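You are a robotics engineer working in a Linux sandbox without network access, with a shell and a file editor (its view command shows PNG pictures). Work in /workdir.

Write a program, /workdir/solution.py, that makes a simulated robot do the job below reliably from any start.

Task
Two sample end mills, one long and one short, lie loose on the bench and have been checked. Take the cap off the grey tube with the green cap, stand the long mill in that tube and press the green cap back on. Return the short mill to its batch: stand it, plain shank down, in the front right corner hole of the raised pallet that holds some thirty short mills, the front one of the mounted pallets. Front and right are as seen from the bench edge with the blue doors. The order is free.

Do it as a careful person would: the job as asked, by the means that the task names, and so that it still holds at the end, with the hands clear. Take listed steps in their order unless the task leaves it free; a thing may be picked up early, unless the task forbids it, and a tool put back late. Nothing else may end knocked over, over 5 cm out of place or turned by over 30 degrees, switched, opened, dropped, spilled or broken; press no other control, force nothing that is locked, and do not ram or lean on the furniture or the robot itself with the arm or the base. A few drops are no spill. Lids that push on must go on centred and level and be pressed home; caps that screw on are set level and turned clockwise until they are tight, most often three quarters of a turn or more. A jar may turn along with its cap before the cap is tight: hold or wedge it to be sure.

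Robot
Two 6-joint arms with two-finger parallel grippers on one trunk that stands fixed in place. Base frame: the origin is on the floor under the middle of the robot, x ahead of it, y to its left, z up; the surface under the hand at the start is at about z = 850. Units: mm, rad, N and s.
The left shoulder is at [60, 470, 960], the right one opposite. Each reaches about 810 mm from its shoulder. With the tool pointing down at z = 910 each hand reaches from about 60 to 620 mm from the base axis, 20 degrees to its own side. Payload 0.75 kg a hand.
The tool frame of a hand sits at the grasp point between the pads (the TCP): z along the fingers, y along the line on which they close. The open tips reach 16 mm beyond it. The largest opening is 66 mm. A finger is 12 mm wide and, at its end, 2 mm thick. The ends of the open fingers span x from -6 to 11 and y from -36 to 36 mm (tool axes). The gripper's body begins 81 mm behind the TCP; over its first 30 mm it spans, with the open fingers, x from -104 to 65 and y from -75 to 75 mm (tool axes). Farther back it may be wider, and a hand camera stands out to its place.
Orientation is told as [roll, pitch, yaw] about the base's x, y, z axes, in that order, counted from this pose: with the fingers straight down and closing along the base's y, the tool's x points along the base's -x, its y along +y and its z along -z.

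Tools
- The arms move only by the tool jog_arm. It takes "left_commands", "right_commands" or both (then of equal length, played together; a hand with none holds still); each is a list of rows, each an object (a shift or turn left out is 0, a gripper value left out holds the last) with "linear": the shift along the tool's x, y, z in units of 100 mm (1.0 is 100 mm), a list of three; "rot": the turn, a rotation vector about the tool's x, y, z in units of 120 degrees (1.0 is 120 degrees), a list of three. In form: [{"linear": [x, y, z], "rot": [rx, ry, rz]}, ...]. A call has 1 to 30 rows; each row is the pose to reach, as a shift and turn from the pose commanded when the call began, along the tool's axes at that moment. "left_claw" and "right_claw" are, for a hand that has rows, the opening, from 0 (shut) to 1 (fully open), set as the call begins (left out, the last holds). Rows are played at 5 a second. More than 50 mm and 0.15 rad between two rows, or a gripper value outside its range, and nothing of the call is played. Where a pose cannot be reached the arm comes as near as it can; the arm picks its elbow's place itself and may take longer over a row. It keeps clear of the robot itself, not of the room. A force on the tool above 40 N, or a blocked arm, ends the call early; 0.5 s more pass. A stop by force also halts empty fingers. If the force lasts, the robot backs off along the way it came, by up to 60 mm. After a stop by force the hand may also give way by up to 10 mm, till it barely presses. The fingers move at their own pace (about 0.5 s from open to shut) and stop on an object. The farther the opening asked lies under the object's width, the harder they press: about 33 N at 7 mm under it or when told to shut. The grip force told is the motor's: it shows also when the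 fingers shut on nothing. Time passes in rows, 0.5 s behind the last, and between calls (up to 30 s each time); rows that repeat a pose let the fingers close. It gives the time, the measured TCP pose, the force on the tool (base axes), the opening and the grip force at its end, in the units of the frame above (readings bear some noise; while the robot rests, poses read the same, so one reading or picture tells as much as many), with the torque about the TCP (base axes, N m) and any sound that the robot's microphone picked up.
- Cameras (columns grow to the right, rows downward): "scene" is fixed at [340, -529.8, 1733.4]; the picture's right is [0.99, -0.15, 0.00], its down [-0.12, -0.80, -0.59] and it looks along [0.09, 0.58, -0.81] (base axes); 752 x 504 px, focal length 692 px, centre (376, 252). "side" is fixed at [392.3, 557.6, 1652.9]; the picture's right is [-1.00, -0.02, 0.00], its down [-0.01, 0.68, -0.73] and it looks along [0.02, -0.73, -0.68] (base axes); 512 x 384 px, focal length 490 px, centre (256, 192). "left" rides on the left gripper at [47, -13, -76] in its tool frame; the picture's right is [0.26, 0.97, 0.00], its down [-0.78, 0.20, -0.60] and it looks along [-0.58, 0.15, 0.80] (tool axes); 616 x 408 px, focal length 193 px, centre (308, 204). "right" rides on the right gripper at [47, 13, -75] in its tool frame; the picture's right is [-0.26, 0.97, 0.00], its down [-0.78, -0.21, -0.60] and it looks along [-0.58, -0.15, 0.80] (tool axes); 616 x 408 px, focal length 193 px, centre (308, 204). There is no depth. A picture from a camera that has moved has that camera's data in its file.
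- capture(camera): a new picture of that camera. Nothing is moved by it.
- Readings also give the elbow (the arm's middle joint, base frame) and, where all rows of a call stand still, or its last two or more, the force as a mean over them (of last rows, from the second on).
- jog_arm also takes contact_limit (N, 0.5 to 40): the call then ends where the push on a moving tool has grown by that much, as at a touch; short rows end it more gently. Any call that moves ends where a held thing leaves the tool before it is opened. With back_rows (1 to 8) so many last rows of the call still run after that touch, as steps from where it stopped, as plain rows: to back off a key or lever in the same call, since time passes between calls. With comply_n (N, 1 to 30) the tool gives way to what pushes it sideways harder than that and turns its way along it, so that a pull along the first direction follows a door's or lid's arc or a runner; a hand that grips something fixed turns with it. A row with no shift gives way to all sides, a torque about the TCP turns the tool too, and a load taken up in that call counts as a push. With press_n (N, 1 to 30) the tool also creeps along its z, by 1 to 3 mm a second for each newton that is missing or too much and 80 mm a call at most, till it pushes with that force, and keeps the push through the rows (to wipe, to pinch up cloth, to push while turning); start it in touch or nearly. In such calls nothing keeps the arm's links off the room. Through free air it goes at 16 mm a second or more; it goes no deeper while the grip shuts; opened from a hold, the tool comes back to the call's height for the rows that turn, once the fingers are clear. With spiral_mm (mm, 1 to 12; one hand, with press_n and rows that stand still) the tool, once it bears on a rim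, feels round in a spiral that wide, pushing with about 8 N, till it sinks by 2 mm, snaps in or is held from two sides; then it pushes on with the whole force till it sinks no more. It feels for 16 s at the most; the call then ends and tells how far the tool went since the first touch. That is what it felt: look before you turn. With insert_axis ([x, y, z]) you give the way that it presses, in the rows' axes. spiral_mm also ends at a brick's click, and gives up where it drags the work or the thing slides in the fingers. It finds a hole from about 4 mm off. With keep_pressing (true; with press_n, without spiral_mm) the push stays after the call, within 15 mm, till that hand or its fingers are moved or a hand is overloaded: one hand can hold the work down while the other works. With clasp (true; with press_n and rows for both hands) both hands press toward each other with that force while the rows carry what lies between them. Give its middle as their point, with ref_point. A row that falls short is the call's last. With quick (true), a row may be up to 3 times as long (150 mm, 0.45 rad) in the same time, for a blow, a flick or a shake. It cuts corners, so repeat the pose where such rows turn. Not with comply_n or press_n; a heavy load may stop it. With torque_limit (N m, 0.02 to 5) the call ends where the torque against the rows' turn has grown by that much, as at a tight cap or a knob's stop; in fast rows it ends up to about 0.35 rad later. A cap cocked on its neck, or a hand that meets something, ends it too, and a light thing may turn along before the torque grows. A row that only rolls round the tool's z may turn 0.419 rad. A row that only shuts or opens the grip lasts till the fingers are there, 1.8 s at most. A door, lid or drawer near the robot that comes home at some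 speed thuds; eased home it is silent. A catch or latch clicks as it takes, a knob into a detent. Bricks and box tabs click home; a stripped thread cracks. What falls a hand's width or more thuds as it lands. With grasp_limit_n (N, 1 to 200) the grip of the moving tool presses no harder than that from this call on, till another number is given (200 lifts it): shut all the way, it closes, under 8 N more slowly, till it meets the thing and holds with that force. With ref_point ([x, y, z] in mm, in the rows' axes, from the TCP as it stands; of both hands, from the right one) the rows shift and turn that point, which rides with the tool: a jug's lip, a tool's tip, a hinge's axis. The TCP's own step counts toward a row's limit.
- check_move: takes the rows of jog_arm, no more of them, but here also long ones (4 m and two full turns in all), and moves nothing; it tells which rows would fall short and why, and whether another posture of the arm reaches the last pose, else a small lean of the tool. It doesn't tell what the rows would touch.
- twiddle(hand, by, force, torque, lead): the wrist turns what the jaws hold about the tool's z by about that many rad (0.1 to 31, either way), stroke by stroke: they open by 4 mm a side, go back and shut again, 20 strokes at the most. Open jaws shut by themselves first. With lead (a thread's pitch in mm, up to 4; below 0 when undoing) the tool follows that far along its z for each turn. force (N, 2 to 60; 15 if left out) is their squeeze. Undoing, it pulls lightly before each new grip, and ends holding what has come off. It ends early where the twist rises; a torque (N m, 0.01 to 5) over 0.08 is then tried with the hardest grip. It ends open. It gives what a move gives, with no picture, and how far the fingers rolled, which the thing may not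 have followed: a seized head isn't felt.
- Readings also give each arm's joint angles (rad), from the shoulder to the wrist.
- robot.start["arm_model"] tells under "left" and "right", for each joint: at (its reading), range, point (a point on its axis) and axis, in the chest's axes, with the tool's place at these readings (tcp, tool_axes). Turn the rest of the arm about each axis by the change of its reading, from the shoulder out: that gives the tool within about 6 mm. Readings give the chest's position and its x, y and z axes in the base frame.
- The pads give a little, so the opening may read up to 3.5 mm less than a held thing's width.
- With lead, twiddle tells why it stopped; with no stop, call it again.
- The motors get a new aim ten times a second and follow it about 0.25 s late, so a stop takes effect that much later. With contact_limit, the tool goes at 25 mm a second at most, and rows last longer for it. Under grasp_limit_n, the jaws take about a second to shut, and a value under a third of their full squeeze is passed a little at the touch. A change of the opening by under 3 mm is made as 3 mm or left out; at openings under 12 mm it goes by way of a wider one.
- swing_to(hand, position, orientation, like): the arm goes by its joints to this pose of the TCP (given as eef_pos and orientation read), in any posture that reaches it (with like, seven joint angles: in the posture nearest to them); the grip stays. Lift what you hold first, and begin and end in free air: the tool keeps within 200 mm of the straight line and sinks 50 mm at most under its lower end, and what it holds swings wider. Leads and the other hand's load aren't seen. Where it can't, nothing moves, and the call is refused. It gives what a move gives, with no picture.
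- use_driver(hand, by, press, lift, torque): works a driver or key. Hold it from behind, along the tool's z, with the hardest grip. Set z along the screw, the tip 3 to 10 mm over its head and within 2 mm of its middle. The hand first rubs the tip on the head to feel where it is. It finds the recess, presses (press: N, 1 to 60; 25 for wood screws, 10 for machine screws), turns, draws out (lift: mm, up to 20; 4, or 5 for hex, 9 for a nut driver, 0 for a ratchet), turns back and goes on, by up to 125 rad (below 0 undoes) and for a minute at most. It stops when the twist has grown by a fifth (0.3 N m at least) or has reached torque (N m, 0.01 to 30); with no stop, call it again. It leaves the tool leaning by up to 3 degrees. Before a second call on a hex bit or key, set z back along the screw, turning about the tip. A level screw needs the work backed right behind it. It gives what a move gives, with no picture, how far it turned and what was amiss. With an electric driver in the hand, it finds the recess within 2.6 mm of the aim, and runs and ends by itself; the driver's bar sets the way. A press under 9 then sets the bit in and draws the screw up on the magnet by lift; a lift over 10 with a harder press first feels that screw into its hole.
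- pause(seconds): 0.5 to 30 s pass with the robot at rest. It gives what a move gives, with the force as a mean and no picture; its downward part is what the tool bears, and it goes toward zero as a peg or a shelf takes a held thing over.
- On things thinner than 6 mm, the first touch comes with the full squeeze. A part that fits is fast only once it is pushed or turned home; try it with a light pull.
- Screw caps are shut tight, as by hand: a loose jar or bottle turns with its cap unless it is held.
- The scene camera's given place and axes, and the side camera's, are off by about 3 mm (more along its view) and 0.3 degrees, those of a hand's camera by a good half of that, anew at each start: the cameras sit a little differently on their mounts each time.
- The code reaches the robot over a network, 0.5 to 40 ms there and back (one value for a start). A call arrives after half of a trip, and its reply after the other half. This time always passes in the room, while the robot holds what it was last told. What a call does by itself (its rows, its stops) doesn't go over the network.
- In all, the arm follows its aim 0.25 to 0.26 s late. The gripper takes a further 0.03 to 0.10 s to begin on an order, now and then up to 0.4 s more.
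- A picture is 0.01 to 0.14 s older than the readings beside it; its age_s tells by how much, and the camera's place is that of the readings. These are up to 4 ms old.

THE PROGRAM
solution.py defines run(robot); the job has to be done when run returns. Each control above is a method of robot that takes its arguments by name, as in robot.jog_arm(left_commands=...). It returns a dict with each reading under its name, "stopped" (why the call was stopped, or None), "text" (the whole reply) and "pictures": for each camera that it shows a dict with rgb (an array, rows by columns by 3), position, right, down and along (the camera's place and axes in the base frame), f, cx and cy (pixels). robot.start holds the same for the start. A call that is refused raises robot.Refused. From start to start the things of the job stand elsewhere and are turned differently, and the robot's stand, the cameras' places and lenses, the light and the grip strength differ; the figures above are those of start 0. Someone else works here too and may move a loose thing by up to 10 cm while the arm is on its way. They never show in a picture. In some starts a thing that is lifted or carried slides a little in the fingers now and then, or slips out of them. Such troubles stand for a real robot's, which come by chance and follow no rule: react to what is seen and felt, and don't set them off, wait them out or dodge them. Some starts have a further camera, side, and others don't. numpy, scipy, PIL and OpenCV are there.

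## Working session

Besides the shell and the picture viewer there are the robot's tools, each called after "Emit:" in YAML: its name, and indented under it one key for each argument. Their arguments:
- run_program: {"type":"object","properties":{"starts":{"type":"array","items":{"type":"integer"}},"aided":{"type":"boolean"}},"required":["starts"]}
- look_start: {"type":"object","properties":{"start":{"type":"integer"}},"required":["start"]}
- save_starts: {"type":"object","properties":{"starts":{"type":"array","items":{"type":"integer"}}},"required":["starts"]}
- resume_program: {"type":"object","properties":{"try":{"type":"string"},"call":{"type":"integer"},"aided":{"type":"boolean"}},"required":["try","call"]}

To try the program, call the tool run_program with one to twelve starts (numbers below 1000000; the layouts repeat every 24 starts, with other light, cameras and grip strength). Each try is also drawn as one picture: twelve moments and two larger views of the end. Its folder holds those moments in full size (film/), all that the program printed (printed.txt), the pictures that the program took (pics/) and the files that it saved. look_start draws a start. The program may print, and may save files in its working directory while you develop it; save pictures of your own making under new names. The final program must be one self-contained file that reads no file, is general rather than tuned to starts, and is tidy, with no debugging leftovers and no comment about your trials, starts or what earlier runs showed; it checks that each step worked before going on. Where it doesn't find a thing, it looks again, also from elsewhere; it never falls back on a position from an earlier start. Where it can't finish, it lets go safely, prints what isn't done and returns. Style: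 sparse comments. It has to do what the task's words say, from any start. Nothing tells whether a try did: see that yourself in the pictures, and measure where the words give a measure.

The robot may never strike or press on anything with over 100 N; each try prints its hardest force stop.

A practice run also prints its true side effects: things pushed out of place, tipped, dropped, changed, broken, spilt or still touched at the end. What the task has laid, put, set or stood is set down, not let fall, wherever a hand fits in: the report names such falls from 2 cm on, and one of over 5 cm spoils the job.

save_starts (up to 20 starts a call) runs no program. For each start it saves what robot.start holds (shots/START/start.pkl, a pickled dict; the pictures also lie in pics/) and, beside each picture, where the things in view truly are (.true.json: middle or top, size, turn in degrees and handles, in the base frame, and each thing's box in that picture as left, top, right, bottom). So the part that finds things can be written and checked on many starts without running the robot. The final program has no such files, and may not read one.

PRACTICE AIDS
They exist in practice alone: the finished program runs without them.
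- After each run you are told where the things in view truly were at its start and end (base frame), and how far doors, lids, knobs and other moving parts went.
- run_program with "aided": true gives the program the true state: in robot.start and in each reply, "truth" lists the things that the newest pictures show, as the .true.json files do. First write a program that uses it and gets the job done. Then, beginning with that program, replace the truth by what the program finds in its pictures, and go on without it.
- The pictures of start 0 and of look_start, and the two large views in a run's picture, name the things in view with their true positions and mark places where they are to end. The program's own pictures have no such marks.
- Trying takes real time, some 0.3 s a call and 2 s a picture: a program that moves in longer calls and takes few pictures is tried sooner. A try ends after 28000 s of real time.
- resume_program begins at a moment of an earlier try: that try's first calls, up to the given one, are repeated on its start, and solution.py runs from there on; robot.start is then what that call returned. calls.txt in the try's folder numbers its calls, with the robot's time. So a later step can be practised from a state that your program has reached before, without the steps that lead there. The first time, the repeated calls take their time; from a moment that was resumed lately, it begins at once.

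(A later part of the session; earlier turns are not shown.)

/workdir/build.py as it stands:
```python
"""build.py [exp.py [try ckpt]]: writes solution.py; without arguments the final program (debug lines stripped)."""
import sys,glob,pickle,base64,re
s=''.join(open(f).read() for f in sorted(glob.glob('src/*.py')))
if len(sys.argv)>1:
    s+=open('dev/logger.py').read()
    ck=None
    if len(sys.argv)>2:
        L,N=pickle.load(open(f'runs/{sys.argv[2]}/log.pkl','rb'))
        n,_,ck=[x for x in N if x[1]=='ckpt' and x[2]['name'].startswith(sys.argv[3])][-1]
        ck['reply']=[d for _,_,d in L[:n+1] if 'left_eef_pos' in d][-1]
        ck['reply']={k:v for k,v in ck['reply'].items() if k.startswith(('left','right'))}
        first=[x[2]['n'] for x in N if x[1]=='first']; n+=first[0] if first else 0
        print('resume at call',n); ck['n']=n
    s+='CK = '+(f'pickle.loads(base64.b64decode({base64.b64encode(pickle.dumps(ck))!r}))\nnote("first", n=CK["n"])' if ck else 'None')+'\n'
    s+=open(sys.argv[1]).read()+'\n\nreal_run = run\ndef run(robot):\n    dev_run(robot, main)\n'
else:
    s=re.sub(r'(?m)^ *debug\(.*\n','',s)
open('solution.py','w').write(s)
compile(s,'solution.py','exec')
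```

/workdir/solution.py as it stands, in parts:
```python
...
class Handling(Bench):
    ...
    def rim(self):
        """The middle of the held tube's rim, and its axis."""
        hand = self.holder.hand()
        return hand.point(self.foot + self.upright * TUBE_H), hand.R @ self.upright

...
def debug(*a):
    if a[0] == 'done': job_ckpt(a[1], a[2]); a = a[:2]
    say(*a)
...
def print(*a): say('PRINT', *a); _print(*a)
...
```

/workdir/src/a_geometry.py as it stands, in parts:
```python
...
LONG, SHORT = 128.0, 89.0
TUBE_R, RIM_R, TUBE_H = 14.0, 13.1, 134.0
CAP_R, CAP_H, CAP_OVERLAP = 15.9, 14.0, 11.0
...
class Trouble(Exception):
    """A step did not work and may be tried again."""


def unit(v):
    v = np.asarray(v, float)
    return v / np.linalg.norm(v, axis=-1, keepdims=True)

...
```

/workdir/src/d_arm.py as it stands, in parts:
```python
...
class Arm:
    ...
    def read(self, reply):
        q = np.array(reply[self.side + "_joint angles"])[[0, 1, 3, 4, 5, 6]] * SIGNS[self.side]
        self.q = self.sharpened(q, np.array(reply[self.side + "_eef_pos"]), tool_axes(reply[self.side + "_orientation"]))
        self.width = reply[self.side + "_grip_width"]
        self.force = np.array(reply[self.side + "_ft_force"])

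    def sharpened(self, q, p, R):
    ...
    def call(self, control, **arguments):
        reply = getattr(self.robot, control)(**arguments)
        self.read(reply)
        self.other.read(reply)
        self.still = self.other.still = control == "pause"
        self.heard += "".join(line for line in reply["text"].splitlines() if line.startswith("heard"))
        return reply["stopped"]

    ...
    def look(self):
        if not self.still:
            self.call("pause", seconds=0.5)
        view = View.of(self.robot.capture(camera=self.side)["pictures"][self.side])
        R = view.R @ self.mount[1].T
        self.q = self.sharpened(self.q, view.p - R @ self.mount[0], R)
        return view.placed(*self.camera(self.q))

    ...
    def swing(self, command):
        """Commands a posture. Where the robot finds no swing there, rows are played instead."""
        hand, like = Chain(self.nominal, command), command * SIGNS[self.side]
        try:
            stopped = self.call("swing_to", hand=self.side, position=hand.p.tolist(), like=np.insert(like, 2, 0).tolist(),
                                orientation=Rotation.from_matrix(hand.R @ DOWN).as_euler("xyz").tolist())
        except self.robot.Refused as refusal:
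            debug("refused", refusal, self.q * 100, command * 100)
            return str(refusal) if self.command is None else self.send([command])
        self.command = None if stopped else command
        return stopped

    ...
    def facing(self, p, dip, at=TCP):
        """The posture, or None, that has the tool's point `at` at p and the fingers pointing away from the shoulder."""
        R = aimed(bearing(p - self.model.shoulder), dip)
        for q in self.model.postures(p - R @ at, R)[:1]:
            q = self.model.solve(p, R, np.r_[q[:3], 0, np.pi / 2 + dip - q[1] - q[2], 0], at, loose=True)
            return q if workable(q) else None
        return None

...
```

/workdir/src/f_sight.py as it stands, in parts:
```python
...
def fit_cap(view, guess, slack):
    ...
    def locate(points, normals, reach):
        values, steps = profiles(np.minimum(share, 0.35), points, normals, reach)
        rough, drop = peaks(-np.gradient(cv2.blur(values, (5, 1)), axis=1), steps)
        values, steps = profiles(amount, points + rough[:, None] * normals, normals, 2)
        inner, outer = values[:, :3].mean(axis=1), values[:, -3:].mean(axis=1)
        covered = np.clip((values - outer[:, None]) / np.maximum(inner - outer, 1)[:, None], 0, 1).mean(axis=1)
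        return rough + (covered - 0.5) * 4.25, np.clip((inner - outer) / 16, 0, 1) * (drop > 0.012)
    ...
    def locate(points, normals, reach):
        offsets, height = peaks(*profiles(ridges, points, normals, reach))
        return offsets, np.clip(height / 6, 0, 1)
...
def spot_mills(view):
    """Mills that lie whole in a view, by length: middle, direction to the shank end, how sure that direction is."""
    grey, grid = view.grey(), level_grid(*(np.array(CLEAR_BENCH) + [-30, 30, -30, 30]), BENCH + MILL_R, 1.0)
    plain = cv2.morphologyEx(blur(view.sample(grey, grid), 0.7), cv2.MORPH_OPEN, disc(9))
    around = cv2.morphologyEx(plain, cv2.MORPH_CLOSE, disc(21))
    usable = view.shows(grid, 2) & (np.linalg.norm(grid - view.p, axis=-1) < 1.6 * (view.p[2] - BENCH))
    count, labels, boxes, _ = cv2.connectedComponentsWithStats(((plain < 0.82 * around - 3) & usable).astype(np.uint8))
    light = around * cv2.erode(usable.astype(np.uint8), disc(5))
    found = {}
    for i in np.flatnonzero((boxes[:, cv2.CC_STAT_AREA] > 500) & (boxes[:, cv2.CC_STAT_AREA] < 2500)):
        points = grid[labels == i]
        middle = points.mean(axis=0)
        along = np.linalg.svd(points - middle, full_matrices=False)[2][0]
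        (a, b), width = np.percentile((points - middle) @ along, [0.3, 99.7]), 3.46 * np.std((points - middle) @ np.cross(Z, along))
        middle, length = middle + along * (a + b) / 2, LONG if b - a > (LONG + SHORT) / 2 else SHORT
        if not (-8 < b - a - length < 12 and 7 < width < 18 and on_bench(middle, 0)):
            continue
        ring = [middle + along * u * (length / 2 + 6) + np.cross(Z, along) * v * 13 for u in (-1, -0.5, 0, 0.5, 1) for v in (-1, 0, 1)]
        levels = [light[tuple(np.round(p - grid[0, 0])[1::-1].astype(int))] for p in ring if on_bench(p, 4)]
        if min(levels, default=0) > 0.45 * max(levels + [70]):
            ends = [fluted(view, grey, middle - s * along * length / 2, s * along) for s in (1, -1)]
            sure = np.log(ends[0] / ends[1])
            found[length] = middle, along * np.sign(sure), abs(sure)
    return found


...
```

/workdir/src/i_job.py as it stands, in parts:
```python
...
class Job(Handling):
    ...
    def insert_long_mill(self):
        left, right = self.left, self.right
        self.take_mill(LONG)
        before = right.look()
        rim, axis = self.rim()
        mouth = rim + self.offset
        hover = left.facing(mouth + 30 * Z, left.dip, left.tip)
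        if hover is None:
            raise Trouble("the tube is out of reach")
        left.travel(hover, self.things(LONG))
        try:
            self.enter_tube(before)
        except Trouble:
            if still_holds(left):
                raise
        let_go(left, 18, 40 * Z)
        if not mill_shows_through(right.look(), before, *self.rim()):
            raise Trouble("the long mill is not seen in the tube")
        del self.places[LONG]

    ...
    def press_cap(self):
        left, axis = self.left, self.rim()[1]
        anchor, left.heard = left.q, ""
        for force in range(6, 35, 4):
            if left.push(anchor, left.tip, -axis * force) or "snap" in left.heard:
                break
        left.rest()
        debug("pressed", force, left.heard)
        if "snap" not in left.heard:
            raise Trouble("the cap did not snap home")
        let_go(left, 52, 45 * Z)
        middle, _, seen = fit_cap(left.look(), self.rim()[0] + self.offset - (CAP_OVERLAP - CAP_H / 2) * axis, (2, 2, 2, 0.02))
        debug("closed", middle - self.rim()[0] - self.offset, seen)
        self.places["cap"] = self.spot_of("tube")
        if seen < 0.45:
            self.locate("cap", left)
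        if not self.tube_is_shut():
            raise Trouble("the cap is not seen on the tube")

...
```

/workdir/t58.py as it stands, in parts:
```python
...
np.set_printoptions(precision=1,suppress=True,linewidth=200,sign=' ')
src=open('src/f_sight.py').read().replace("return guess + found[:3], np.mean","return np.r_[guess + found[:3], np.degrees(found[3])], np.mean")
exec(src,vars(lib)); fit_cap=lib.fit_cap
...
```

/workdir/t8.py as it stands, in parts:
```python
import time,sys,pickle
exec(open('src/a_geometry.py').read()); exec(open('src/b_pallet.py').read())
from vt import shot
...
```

```bash
cd /workdir
python - <<'E'
def sub(f,a,b):
    s=open(f).read(); assert s.count(a)==1,(f,a,s.count(a)); open(f,'w').write(s.replace(a,b))
sub('src/a_geometry.py','''    """A step did not work and may be tried again."""
''','''    """A step did not work and may be tried again."""


class Refusal(Trouble):
    """The robot would not carry out a call."""
''')
f='src/d_arm.py'
sub(f,'''        reply = getattr(self.robot, control)(**arguments)
''','''        try:
            reply = getattr(self.robot, control)(**arguments)
        except self.robot.Refused as refusal:
            raise Refusal(str(refusal)) from None
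''')
sub(f,'''        except self.robot.Refused as refusal:
            debug("refused"''','''        except Refusal as refusal:
            debug("refused"''')
E
cat > lint.py <<'E'
import ast,collections
src=open('solution.py').read(); t=ast.parse(src)
loads=collections.Counter(n.id for n in ast.walk(t) if isinstance(n,ast.Name) and isinstance(n.ctx,ast.Load))
loads+=collections.Counter(n.attr for n in ast.walk(t) if isinstance(n,ast.Attribute) and isinstance(n.ctx,ast.Load))
for n in ast.walk(t):
    if isinstance(n,(ast.FunctionDef,ast.ClassDef)) and not loads[n.name] and not n.name.startswith('__'): print('unused def',n.name)
    if isinstance(n,ast.Attribute) and isinstance(n.ctx,ast.Store) and not loads[n.attr]: print('unused attr',n.attr)
    if isinstance(n,ast.FunctionDef):
        st={x.id for x in ast.walk(n) if isinstance(x,ast.Name) and isinstance(x.ctx,ast.Store)}|{a.arg for a in n.args.args}
        ld={x.id for x in ast.walk(n) if isinstance(x,ast.Name) and isinstance(x.ctx,ast.Load)}
        if st-ld-{'_','self'}: print(n.name,'unused',st-ld-{'_','self'})
for n in t.body:
    if isinstance(n,ast.Assign):
        for x in ast.walk(n):
            if isinstance(x,ast.Name) and isinstance(x.ctx,ast.Store) and not loads[x.id]: print('unused global',x.id)
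print('lines',src.count('\n'),'long',[(i+1,len(l)) for i,l in enumerate(src.splitlines()) if len(l)>132])
E
python build.py && python lint.py; sed -n 75,150p src/a_geometry.py; cat src/b_pallet.py
```

```text
spot_mills unused {'count'}
insert_long_mill unused {'axis'}
press_cap unused {'middle'}
unused global TUBE_R
lines 1727 long [(930, 135)]
    return np.array([p[0], p[1], z], float)


def axes(z, x):
    """Tool axes with the fingers along z and the camera side toward x."""
    z = unit(z)
    x = unit(np.asarray(x, float) - z * np.dot(x, z))
    return np.column_stack([x, np.cross(z, x), z])


def aimed(yaw, dip):
    """Tool axes pointing along yaw and dip below level, the camera underneath."""
    h = heading(yaw)
    return axes(h * np.cos(dip) - Z * np.sin(dip), -h * np.sin(dip) - Z * np.cos(dip))


class View:
    """A picture with the pose of its camera."""

    def __init__(self, rgb, position, rotation, focal, centre):
        self.rgb, self.p, self.R, self.f, self.c = rgb, position, rotation, focal, centre

    @classmethod
    def of(cls, picture):
        u, _, vt = np.linalg.svd(np.column_stack([picture[k] for k in ("right", "down", "along")]))
        centre = np.array([picture["cx"], picture["cy"]], float) - 0.5
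        return cls(np.asarray(picture["rgb"]), np.array(picture["position"], float), u @ vt, picture["f"], centre)

    def placed(self, position, rotation):
        return View(self.rgb, position, rotation, self.f, self.c)

    def nudged(self, by):
        return self.placed(self.p + by[:3], turn(by[3:]) @ self.R)

    def grey(self):
        return self.rgb.astype(np.float32).mean(axis=2)

    def project(self, points):
        q = (np.asarray(points, float) - self.p) @ self.R
        return q[..., :2] / np.maximum(q[..., 2:], 1e-3) * self.f + self.c

    def shows(self, points, margin=1):
        uv = self.project(points)
        return ((uv >= margin) & (uv <= np.array(self.rgb.shape[1::-1]) - 1 - margin)).all(axis=-1)

    def rays(self, pixels):
        xy = (np.asarray(pixels, float) - self.c) / self.f
        return unit(np.concatenate([xy, np.ones_like(xy[..., :1])], axis=-1) @ self.R.T)

    def on_level(self, pixels, z):
        d = self.rays(pixels)
        return self.p + d * (z - self.p[2]) / np.minimum(d[..., 2:], -1e-6)

    def sample(self, image, points):
        uv = np.clip(self.project(points), -1e4, 1e4).astype(np.float32)
        return cv2.remap(image, uv[..., 0], uv[..., 1], cv2.INTER_LINEAR, borderMode=cv2.BORDER_REPLICATE)

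    def scale(self, point):
        """Pixels per mm at a point."""
        return self.f / max((point - self.p) @ self.R[:, 2], 1.0)


def level_grid(x0, x1, y0, y1, z, step):
    x, y = np.meshgrid(np.arange(x0, x1 + step / 2, step), np.arange(y0, y1 + step / 2, step))
    return np.dstack([x, y, np.full(x.shape, z)])


def blur(image, sigma):
    return cv2.GaussianBlur(image, (0, 0), sigma)


def vertex(a, b, c):
    """Offset of the extremum of the parabola through three samples."""
    bend = a - 2 * b + c
    return np.clip(0.5 * (a - c) / np.where(np.abs(bend) < 1e-9, 1e-9, bend), -1, 1)


# ---- The pallet. Its frame has the origin in the front right hole of the top plate.

def plate_drawing(box, step):
    """Expected brightness of the pallet's top: plate 1, openings 0, rails brighter."""
    far_x, far_y = PITCH * (COLUMNS - 0.5), PITCH * (ROWS - 0.5)
    grid, total = level_grid(*box, 0, step), 0
    for dx, dy in itertools.product((-0.33, 0, 0.33), repeat=2):
        x, y = grid[..., 0] + dx * step, grid[..., 1] + dy * step
        u, v = (x + 10) % PITCH - 10, (y + 10) % PITCH - 10
        opening = (np.hypot(u, v) < 6.9) | (np.abs(u) + np.abs(v) > 15.5)
        plate = (x > -10) & (x < far_x) & (y > -10) & (y < far_y)
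        rails = (x > -13) & (x < far_x + 3) & (y > -23) & (y < far_y + 13)
        total = total + np.where(plate, 1.0 - opening, np.where(rails, 1.3, 0.55))
    return (total / 9).astype(np.float32)


def contrast(image, step):
    detail = image - blur(image, 9 / step)
    return detail / np.sqrt(blur(detail * detail, 12 / step) + 0.01)


PLATE_BOX = (-20, 160, -30, 250)
PLATE_DRAWING = contrast(plate_drawing(PLATE_BOX, 2.5), 2.5)
CELL_DRAWING = plate_drawing((9, 31, 9, 31), 0.5)


def without_glints(patch):
    level = np.percentile(patch, 68)
    return np.maximum(np.minimum(patch, 2.2 * level - patch), 0.35 * level).astype(np.float32)


def match_holes(view, grey, reach):
    """Finds holes near where a view in the pallet's frame expects them: (cell, pixel, quality)."""
    step, found = 0.5, []
    n = int(reach / step)
    around = level_grid(-11 - reach, 11 + reach, -11 - reach, 11 + reach, 0, step)
    for cell in itertools.product(range(COLUMNS), range(ROWS)):
        hole = at_height(np.array(cell) * PITCH, 0)
        if not view.shows(hole + around[::len(around) - 1, ::len(around) - 1]).all():
            continue
        uv = view.project([hole, hole + X, hole + Y])
        scales = np.linalg.svd(uv[1:] - uv[0])[1]
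        if scales[1] < 0.25:
            continue
        drawing = blur(CELL_DRAWING, max(0.6, 0.6 / scales.mean() / step))
        fit = cv2.matchTemplate(without_glints(view.sample(grey, hole + around)), drawing, cv2.TM_CCOEFF_NORMED)
        j, i = np.unravel_index(fit.argmax(), fit.shape)
        if fit[j, i] > 0.45 and 0 < i < 2 * n and 0 < j < 2 * n:
            shift = np.array([i + vertex(*fit[j, i - 1:i + 2]) - n, j + vertex(*fit[j - 1:j + 2, i]) - n, 0]) * step
            found.append((cell, view.project(hole + shift), fit[j, i]))
    return found


def lock_on_holes(view, grey, reaches=(5, 3, 2), slack=(12.0, 0.06)):
    """Moves a view in the pallet's frame till the holes fit. Gives it, these holes and their summed quality."""
    by = np.zeros(6)
    for reach in reaches:
        found = match_holes(view.nudged(by), grey, reach)
        if len(found) < 8:
            return None
        holes = np.array([at_height(np.array(f[0]) * PITCH, 0) for f in found])
        pixels, quality = np.array([f[1] for f in found]), np.array([f[2] for f in found])

        def misfit(b):
            off = (view.nudged(b).project(holes) - pixels) * 2 * quality[:, None] ** 2
            return np.r_[off.ravel(), 0.2 * b[:3] / slack[0], 0.2 * b[3:] / slack[1]]
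        by = least_squares(misfit, by, loss="cauchy", f_scale=0.15 * reach, x_scale=[1] * 3 + [0.005] * 3).x
    view = view.nudged(by)
    good = np.linalg.norm(view.project(holes) - pixels, axis=1) < 0.7
    return (view, holes[good], quality[good].sum()) if good.sum() >= 8 else None


def plate_scores(view, log_grey, box):
    """How well the whole plate fits with its origin at each point of a box in the view's frame."""
    grid = level_grid(*(np.array(box) + PLATE_BOX), 0, 2.5)
    seen = view.shows(grid).astype(np.float32)
    image = contrast(view.sample(log_grey, grid), 2.5) * cv2.erode(seen, np.ones((5, 5)))
    return cv2.matchTemplate(image, PLATE_DRAWING, cv2.TM_CCORR) / PLATE_DRAWING.size


def border_drawings(box):
    """The plate's border in a box, and what the box would show if the holes went on."""
    inward = np.array([40 if box[0] < 60 else -40] * 2 + [40 if box[2] < 100 else -40] * 2)
    return box, blur(plate_drawing(box, 1.0), 0.8), blur(plate_drawing(np.array(box) + inward, 1.0), 0.8)


BORDERS = ([border_drawings((x, x + 40, y, y + 38)) for x in (-18, 20, 60, 100, 118) for y in (-27, 209)] +
           [border_drawings((x, x + 27, y, y + 40)) for x in (-16, 129) for y in range(-10, 230, 40)])


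def border_score(view, grey):
    """Tells the plate from its shifts by whole holes."""
    total = 0.0
    for box, border, endless in BORDERS:
        grid = level_grid(*box, 0, 1.0)
        if view.shows(grid).all():
            image = view.sample(grey, grid)
            image = np.log(np.minimum(image, 1.15 * np.percentile(image, 80)) + 15).astype(np.float32)
            fits = [max(cv2.matchTemplate(image, t, cv2.TM_CCOEFF_NORMED)[0, 0], 0) for t in (border, endless)]
            total += float(fits[0] ** 3 - fits[1] ** 3)
    return total


def find_plate(view, box, turns):
    """Searches a box of the base frame for the plate. Gives the view in the pallet's frame, the holes
    that it shows and by how much the border tells that place from the next best."""
    grey = view.grey()
    log_grey = np.log(blur(grey, 0.7) + 12)
    lifted = view.nudged(np.r_[0, 0, -PLATE, 0, 0, 0])
    guesses = []
    for vector in turns:
        scores = plate_scores(lifted.nudged(np.r_[0, 0, 0, vector]), log_grey, box)
        j, i = np.unravel_index(scores.argmax(), scores.shape)
        guesses.append((scores[j, i], np.r_[-box[0] - 2.5 * i, -box[2] - 2.5 * j, 0, vector]))
    guesses.sort(key=lambda guess: -guess[0])
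    locks = [lock for _, guess in guesses[:3] if (lock := lock_on_holes(lifted.nudged(guess), grey))]
    if not locks:
        return None
    locked = max(locks, key=lambda lock: lock[2])[0]
    shifts = [locked.nudged(np.r_[i * PITCH, j * PITCH, 0, 0, 0, 0]) for i in range(-3, 4) for j in range(-4, 5)]
    scores = np.array([border_score(shifted, grey) for shifted in shifts])
    second, best = np.argsort(scores)[-2:]
    lock = lock_on_holes(shifts[best], grey, (2,))
    return lock and (lock[0], lock[1], (scores[best] - scores[second]) * (scores[best] > 0.9))
```

```bash
cd /workdir && grep -n "\.force\b" src/*.py | cut -c1-140; python - <<'E'
def sub(f,a,b):
    s=open(f).read(); assert s.count(a)==1,(f,a,s.count(a)); open(f,'w').write(s.replace(a,b))
sub('src/a_geometry.py',"TUBE_R, RIM_R, TUBE_H = 14.0, 13.1, 134.0","RIM_R, TUBE_H = 13.1, 134.0")
sub('src/f_sight.py',"    count, labels, boxes, _ = cv2.conn","    _, labels, boxes, _ = cv2.conn")
sub('src/d_arm.py','''        self.force = np.array(reply[self.side + "_ft_force"])\n''','')
f='src/i_job.py'
sub(f,'''        rim, axis = self.rim()
        mouth = rim + self.offset
        hover = left.facing(mouth + 30 * Z, left.dip, left.tip)
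''','''        hover = left.facing(self.rim()[0] + self.offset + 30 * Z, left.dip, left.tip)
''')
sub(f,'''        middle, _, seen = fit_cap(left.look(), self.rim()[0] + self.offset - (CAP_OVERLAP - CAP_H / 2) * axis, (2, 2, 2, 0.02))
        debug("closed", middle - self.rim()[0] - self.offset, seen)
''','''        fit = fit_cap(left.look(), self.rim()[0] + self.offset - (CAP_OVERLAP - CAP_H / 2) * axis, (2, 2, 2, 0.02))
        debug("closed", fit.middle - self.rim()[0] - self.offset, fit.seen)
''')
sub(f,'''        if seen < 0.45:
            self.locate("cap", left)''','''        if fit.seen < 0.45:
            self.locate("cap", left)''')
E
python build.py && python lint.py; sed -n 925,932p solution.py; grep -n "debug\|open(" solution.py; sed -n '/^class Job/,$p' solution.py
```

```text
src/d_arm.py:34:        self.force = np.array(reply[self.side + "_ft_force"])
lines 1724 long [(929, 135)]
        (a, b), width = np.percentile((points - middle) @ along, [0.3, 99.7]), 3.46 * np.std((points - middle) @ np.cross(Z, along))
        middle, length = middle + along * (a + b) / 2, LONG if b - a > (LONG + SHORT) / 2 else SHORT
        if not (-8 < b - a - length < 12 and 7 < width < 18 and on_bench(middle, 0)):
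            continue
        ring = [middle + along * u * (length / 2 + 6) + np.cross(Z, along) * v * 13 for u in (-1, -0.5, 0, 0.5, 1) for v in (-1, 0, 1)]
        levels = [light[tuple(np.round(p - grid[0, 0])[1::-1].astype(int))] for p in ring if on_bench(p, 4)]
        if min(levels, default=0) > 0.45 * max(levels + [70]):
            ends = [fluted(view, grey, middle - s * along * length / 2, s * along) for s in (1, -1)]
class Job(Handling):
    def __init__(self, left, right):
        super().__init__(left, right)
        self.offset = np.zeros(3)   # how far the left camera sees the rim from where the right arm has it

    def survey(self):
        for name in ("tube", SHORT, LONG):
            if name not in self.places:
                self.search(name)

    def watch_hole(self, hover):
        """Brings the left camera to where it sees the hole from beside the right hand. Gives its view."""
        left = self.left
        across = bearing(HOLE - self.right.model.shoulder) - np.pi / 2
        found = left.viewpoints(HOLE + 40 * Z, (0.4, 0.7), (180, 230), 400, yaws=(across - 0.05, across + 0.35))
        gaps = left.clearance(found, self.things(), WIDEST)
        with supposing(self.right, hover):
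            found = found[np.minimum(gaps, left.clearance(found, (), WIDEST)) > 28]
        if not len(found):
            raise Trouble("the left camera has no view of the hole")
        left.travel(min(found, key=lambda q: np.linalg.norm((q - left.q) * SWEEP)), self.things())
        return left.look()

    def enter_hole(self, before):
        """Sets the tilted mill's low edge into the hole, draws it against the wall and stands it up."""
        right = self.right
        ahead = heading(bearing(HOLE - right.model.shoulder))
        aside = np.cross(Z, ahead)
        for a, b in ((0, 0), (-2, 0), (2, 0), (0, -3), (-3, 2), (3, 2)):
            aim = HOLE + a * ahead + b * aside
            see_held_mill(right, before)
            stand_over(right, aim - 3 * aside + 8 * Z, (1, 1, 1.5), ENTRY_TILT)
            stand_over(right, aim - 3 * aside - 2 * Z, tilt=ENTRY_TILT)
            stand_over(right, aim + 11 * aside - 1.5 * ahead - 5 * Z, tilt=ENTRY_TILT)
            short = stand_over(right, aim + 5 * aside - 1.5 * ahead - 11 * Z, tilt=0.7 * ENTRY_TILT)
            tip = right.hand().point(right.tip)
            if short[2] > -6 and np.hypot(*tip[:2]) < 6 and self.sink_mill(tip, ahead, aside):
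                return
            stand_over(right, at_height(tip, PLATE + 12))
            stand_over(right, HOLE + 30 * Z)
        raise Trouble("the short mill did not go into its hole")

    def sink_mill(self, spot, ahead, aside):
        """Lowers the mill to the pallet's floor. Where its end catches on the second plate, it is stirred round."""
        right = self.right
        if stand_over(right, at_height(spot, PLATE - 17))[2] < -6:
            return False
        spot = right.hand().point(right.tip)
        for radius in (0, 2, 3.5):
            for a, b, _ in circle(0, Z, radius, 7) if radius else ():
                p = at_height(spot + a * ahead + b * aside, PLATE - PLATE_GAP - 6)
                short = stand_over(right, p, tilt=-b / PLATE_GAP, nod=-a / PLATE_GAP)
                if short[2] > -3:
                    break
            short = stand_over(right, at_height(spot, PLATE - HOLE_DEPTH - 4))
            if short[2] > -8.5:
                return True
        return False

    def return_short_mill(self):
        left, right = self.left, self.right
        self.take_mill(SHORT)
        hover = right.facing(HOLE + 30 * Z, right.dip, right.tip)
        if hover is None or hover[2] < 0.75:
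            raise Trouble("the hole is out of reach with this grasp")
        before = self.watch_hole(hover)
        right.travel(hover, self.things(SHORT))
        try:
            self.enter_hole(before)
        except Trouble:
            if still_holds(right):
                raise
        let_go(right, 22, -45 * right.hand().R[:, 2])
        view = left.look()
        score, foot, _, end = find_bar(view, change(view, before, HOLE + 30 * Z), HOLE + 8 * Z, Z,
                                       heading(bearing(HOLE - right.model.shoulder)), (0, 36), 5, 0.1)
        if score < 0.3 or np.hypot(*foot[:2]) > 4 or not -12 < end + 8 + HOLE_DEPTH - SHORT < 7:
            raise Trouble("the short mill is not seen standing in its hole")
        del self.places[SHORT]

    def hold_tube(self):
        if not self.holder:
            self.locate("tube")
        if not self.suits(self.places["tube"], (LONG,), 6) and not self.make_room(lambda spot: self.suits(spot, (LONG,), 14)):
            self.relay_mill(LONG)
            raise Trouble("the long mill had to be moved first")
        if self.holder is self.left:
            self.release_tube()
        if not self.holder:
            self.take_tube(self.right)

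    def see_rim(self, view):
        """Whether the left camera's view shows the open tube."""
        rim = self.rim()[0]
        middle, _, seen = fit_rim(view, rim + self.offset * [1, 1, 0])
        if seen > 0.55:
            self.offset = middle - rim
        return seen > 0.55

    def pull_cap(self):
        """Pulls harder step by step, while the right hand holds the tube down, till the cap comes off."""
        left, right = self.left, self.right
        self.take_cap()
        below, above = right.q, left.q
        for force in range(6, 36, 3):
            right.push(below, TUBE_PINCH, -Z * min(force + 4, 28))
            left.push(above, CAP_PINCH, Z * force)
            apart = left.hand().p[2] - left.hand(above).p[2] - right.hand().p[2] + right.hand(below).p[2]
            if apart > 9:
                break
        left.rest()
        right.rest()
        if apart <= 9:
            let_go(left, 52, 45 * Z)
            raise Trouble("the cap did not come off")
        left.move(at_height(left.hand(above).point(CAP_PINCH), ON_TUBE + 38), left.hand(above).R, CAP_PINCH, True)
        check_hold(left)
        if not self.see_rim(left.look()):
            raise Trouble("the open tube is not seen")
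        self.lay_down(left, self.places["tube"] + [20, 110, 0])

    def open_tube(self):
        if self.holder:
            self.locate("cap", self.holder.other)
        if not self.holder or self.tube_is_shut():
            self.hold_tube()
            self.places["cap"] = self.spot_of("tube")
            self.pull_cap()

    def insert_long_mill(self):
        left, right = self.left, self.right
        self.take_mill(LONG)
        before = right.look()
        hover = left.facing(self.rim()[0] + self.offset + 30 * Z, left.dip, left.tip)
        if hover is None:
            raise Trouble("the tube is out of reach")
        left.travel(hover, self.things(LONG))
        try:
            self.enter_tube(before)
        except Trouble:
            if still_holds(left):
                raise
        let_go(left, 18, 40 * Z)
        if not mill_shows_through(right.look(), before, *self.rim()):
            raise Trouble("the long mill is not seen in the tube")
        del self.places[LONG]

    def enter_tube(self, before):
        left = self.left
        for _ in range(4):
            aside = unit(left.hand().R[:, 1] * [1, 1, 0])
            mouth = self.rim()[0] + aside * (self.offset @ aside)
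            see_held_mill(left, before)
            stand_over(left, mouth + 10 * Z, (1.5, 1.5, 2))
            see_held_mill(left, before, with_end=False)
            stand_over(left, mouth + 6 * Z)
            short = stand_over(left, mouth - 12 * Z)
            if short[2] > -7:
                short = stand_over(left, mouth - (np.linalg.norm(left.tip - MILL_PINCH) - 3) * Z)
                if short[2] > -15:
                    return
            stand_over(left, mouth + 30 * Z)
        raise Trouble("the long mill did not go into the tube")

    def see_cap_over_rim(self):
        """Measures the held cap and the rim under it in one picture. Gives the middle of the rim."""
        left = self.left
        view, hand = left.look(), left.hand()
        check_hold(left)
        middle, axis, seen = fit_cap(view, hand.point(left.tip) + CAP_H / 2 * Z, (3, 3, 3, 0.15))
        down = -axis @ hand.R
        dip = np.arctan2(down[2], down[0])
        if seen < 0.4 or abs(dip - CAP_DIP) > 0.14:
            raise Trouble("the cap sits askew in the fingers")
        if not self.see_rim(view):
            raise Trouble("the open tube is not seen")
        left.tip, left.dip = hand.local(middle - CAP_H / 2 * axis), dip
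        return self.rim()[0] + self.offset

    def hook_cap(self, mouth):
        """Hooks the tilted cap's low edge over the rim, draws it against the tube and levels it. Tells if it went on."""
        left = self.left
        sense = 1 if at_ease(left.facing(mouth + 12 * Z, left.dip + 0.33, left.tip)) else -1
        low_side = sense * heading(bearing(mouth - left.model.shoulder))
        stand_over(left, mouth + 5 * low_side + 11 * Z, (0.8, 0.8, 1.5), nod=sense * 0.3)
        for out, height, nod in ((5, -3.5, 0.3), (-8, -4, 0.3), (-8, -5, 0.15), (-7, -6, 0.03), (-5, -7, 0)):
            short = stand_over(left, mouth + out * low_side + height * Z, nod=sense * nod)
        return short[2] > -4 and stand_over(left, mouth - 9 * Z)[2] > -5

    def close_tube(self):
        left = self.left
        self.seat_tube()
        self.locate("cap", left)
        self.take_cap()
        left.move(left.hand().p + 45 * Z, left.hand().R, loose=True)
        check_hold(left)
        hover = left.facing(self.rim()[0] + self.offset + 28 * Z, CAP_DIP, left.tip)
        if hover is None:
            raise Trouble("the tube is out of reach")
        left.travel(hover, self.things("cap"))
        ahead = heading(bearing(self.rim()[0] - left.model.shoulder))
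        for shift in (0, -2, 2):
            mouth = self.see_cap_over_rim()
            if self.hook_cap(mouth + shift * ahead):
                return self.press_cap()
            stand_over(left, mouth + 28 * Z)
        raise Trouble("the cap did not go on")

    def press_cap(self):
        left, axis = self.left, self.rim()[1]
        anchor, left.heard = left.q, ""
        for force in range(6, 35, 4):
            if left.push(anchor, left.tip, -axis * force) or "snap" in left.heard:
                break
        left.rest()
        if "snap" not in left.heard:
            raise Trouble("the cap did not snap home")
        let_go(left, 52, 45 * Z)
        fit = fit_cap(left.look(), self.rim()[0] + self.offset - (CAP_OVERLAP - CAP_H / 2) * axis, (2, 2, 2, 0.02))
        self.places["cap"] = self.spot_of("tube")
        if fit.seen < 0.45:
            self.locate("cap", left)
        if not self.tube_is_shut():
            raise Trouble("the cap is not seen on the tube")

    def pack_long_mill(self):
        try:
            if LONG in self.places:
                self.persist(6, self.open_tube)
                self.persist(6, self.insert_long_mill)
        finally:
            if not self.tube_is_shut():
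                self.persist(6, self.close_tube)

    def tidy_up(self):
        if self.way_back and np.linalg.norm(self.way_back[1] - self.places["tube"]) > 20:
            self.persist(3, self.shift_tube, *self.way_back)

    def withdraw(self):
        if self.holder:
            self.release_tube()
        for arm in (self.left, self.right):
            arm.park(self.things())


def run(robot):
    try:
        job = Job(*calibrated_arms(robot))
    except Trouble as trouble:
        print("Not done: neither mill was put away, since %s." % trouble)
        return
    steps = (("finding the things", job.survey, 2), ("returning the short mill", job.return_short_mill, 6),
             ("packing the long mill", job.pack_long_mill, 2), ("putting the tube back", job.tidy_up, 1),
             ("withdrawing the hands", job.withdraw, 3))
    for name, step, count in steps:
        try:
            job.persist(count, step)
        except Trouble as trouble:
            print("Not done: %s, since %s." % (name, trouble))
```

```bash
cd /workdir && python build.py && python lint.py && wc -l solution.py && ls runs | tail -5
```

```text
lines 1724 long [(929, 135)]
1724 solution.py
029_start22
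029_start23
029_start5
030_start18
031_start21
```

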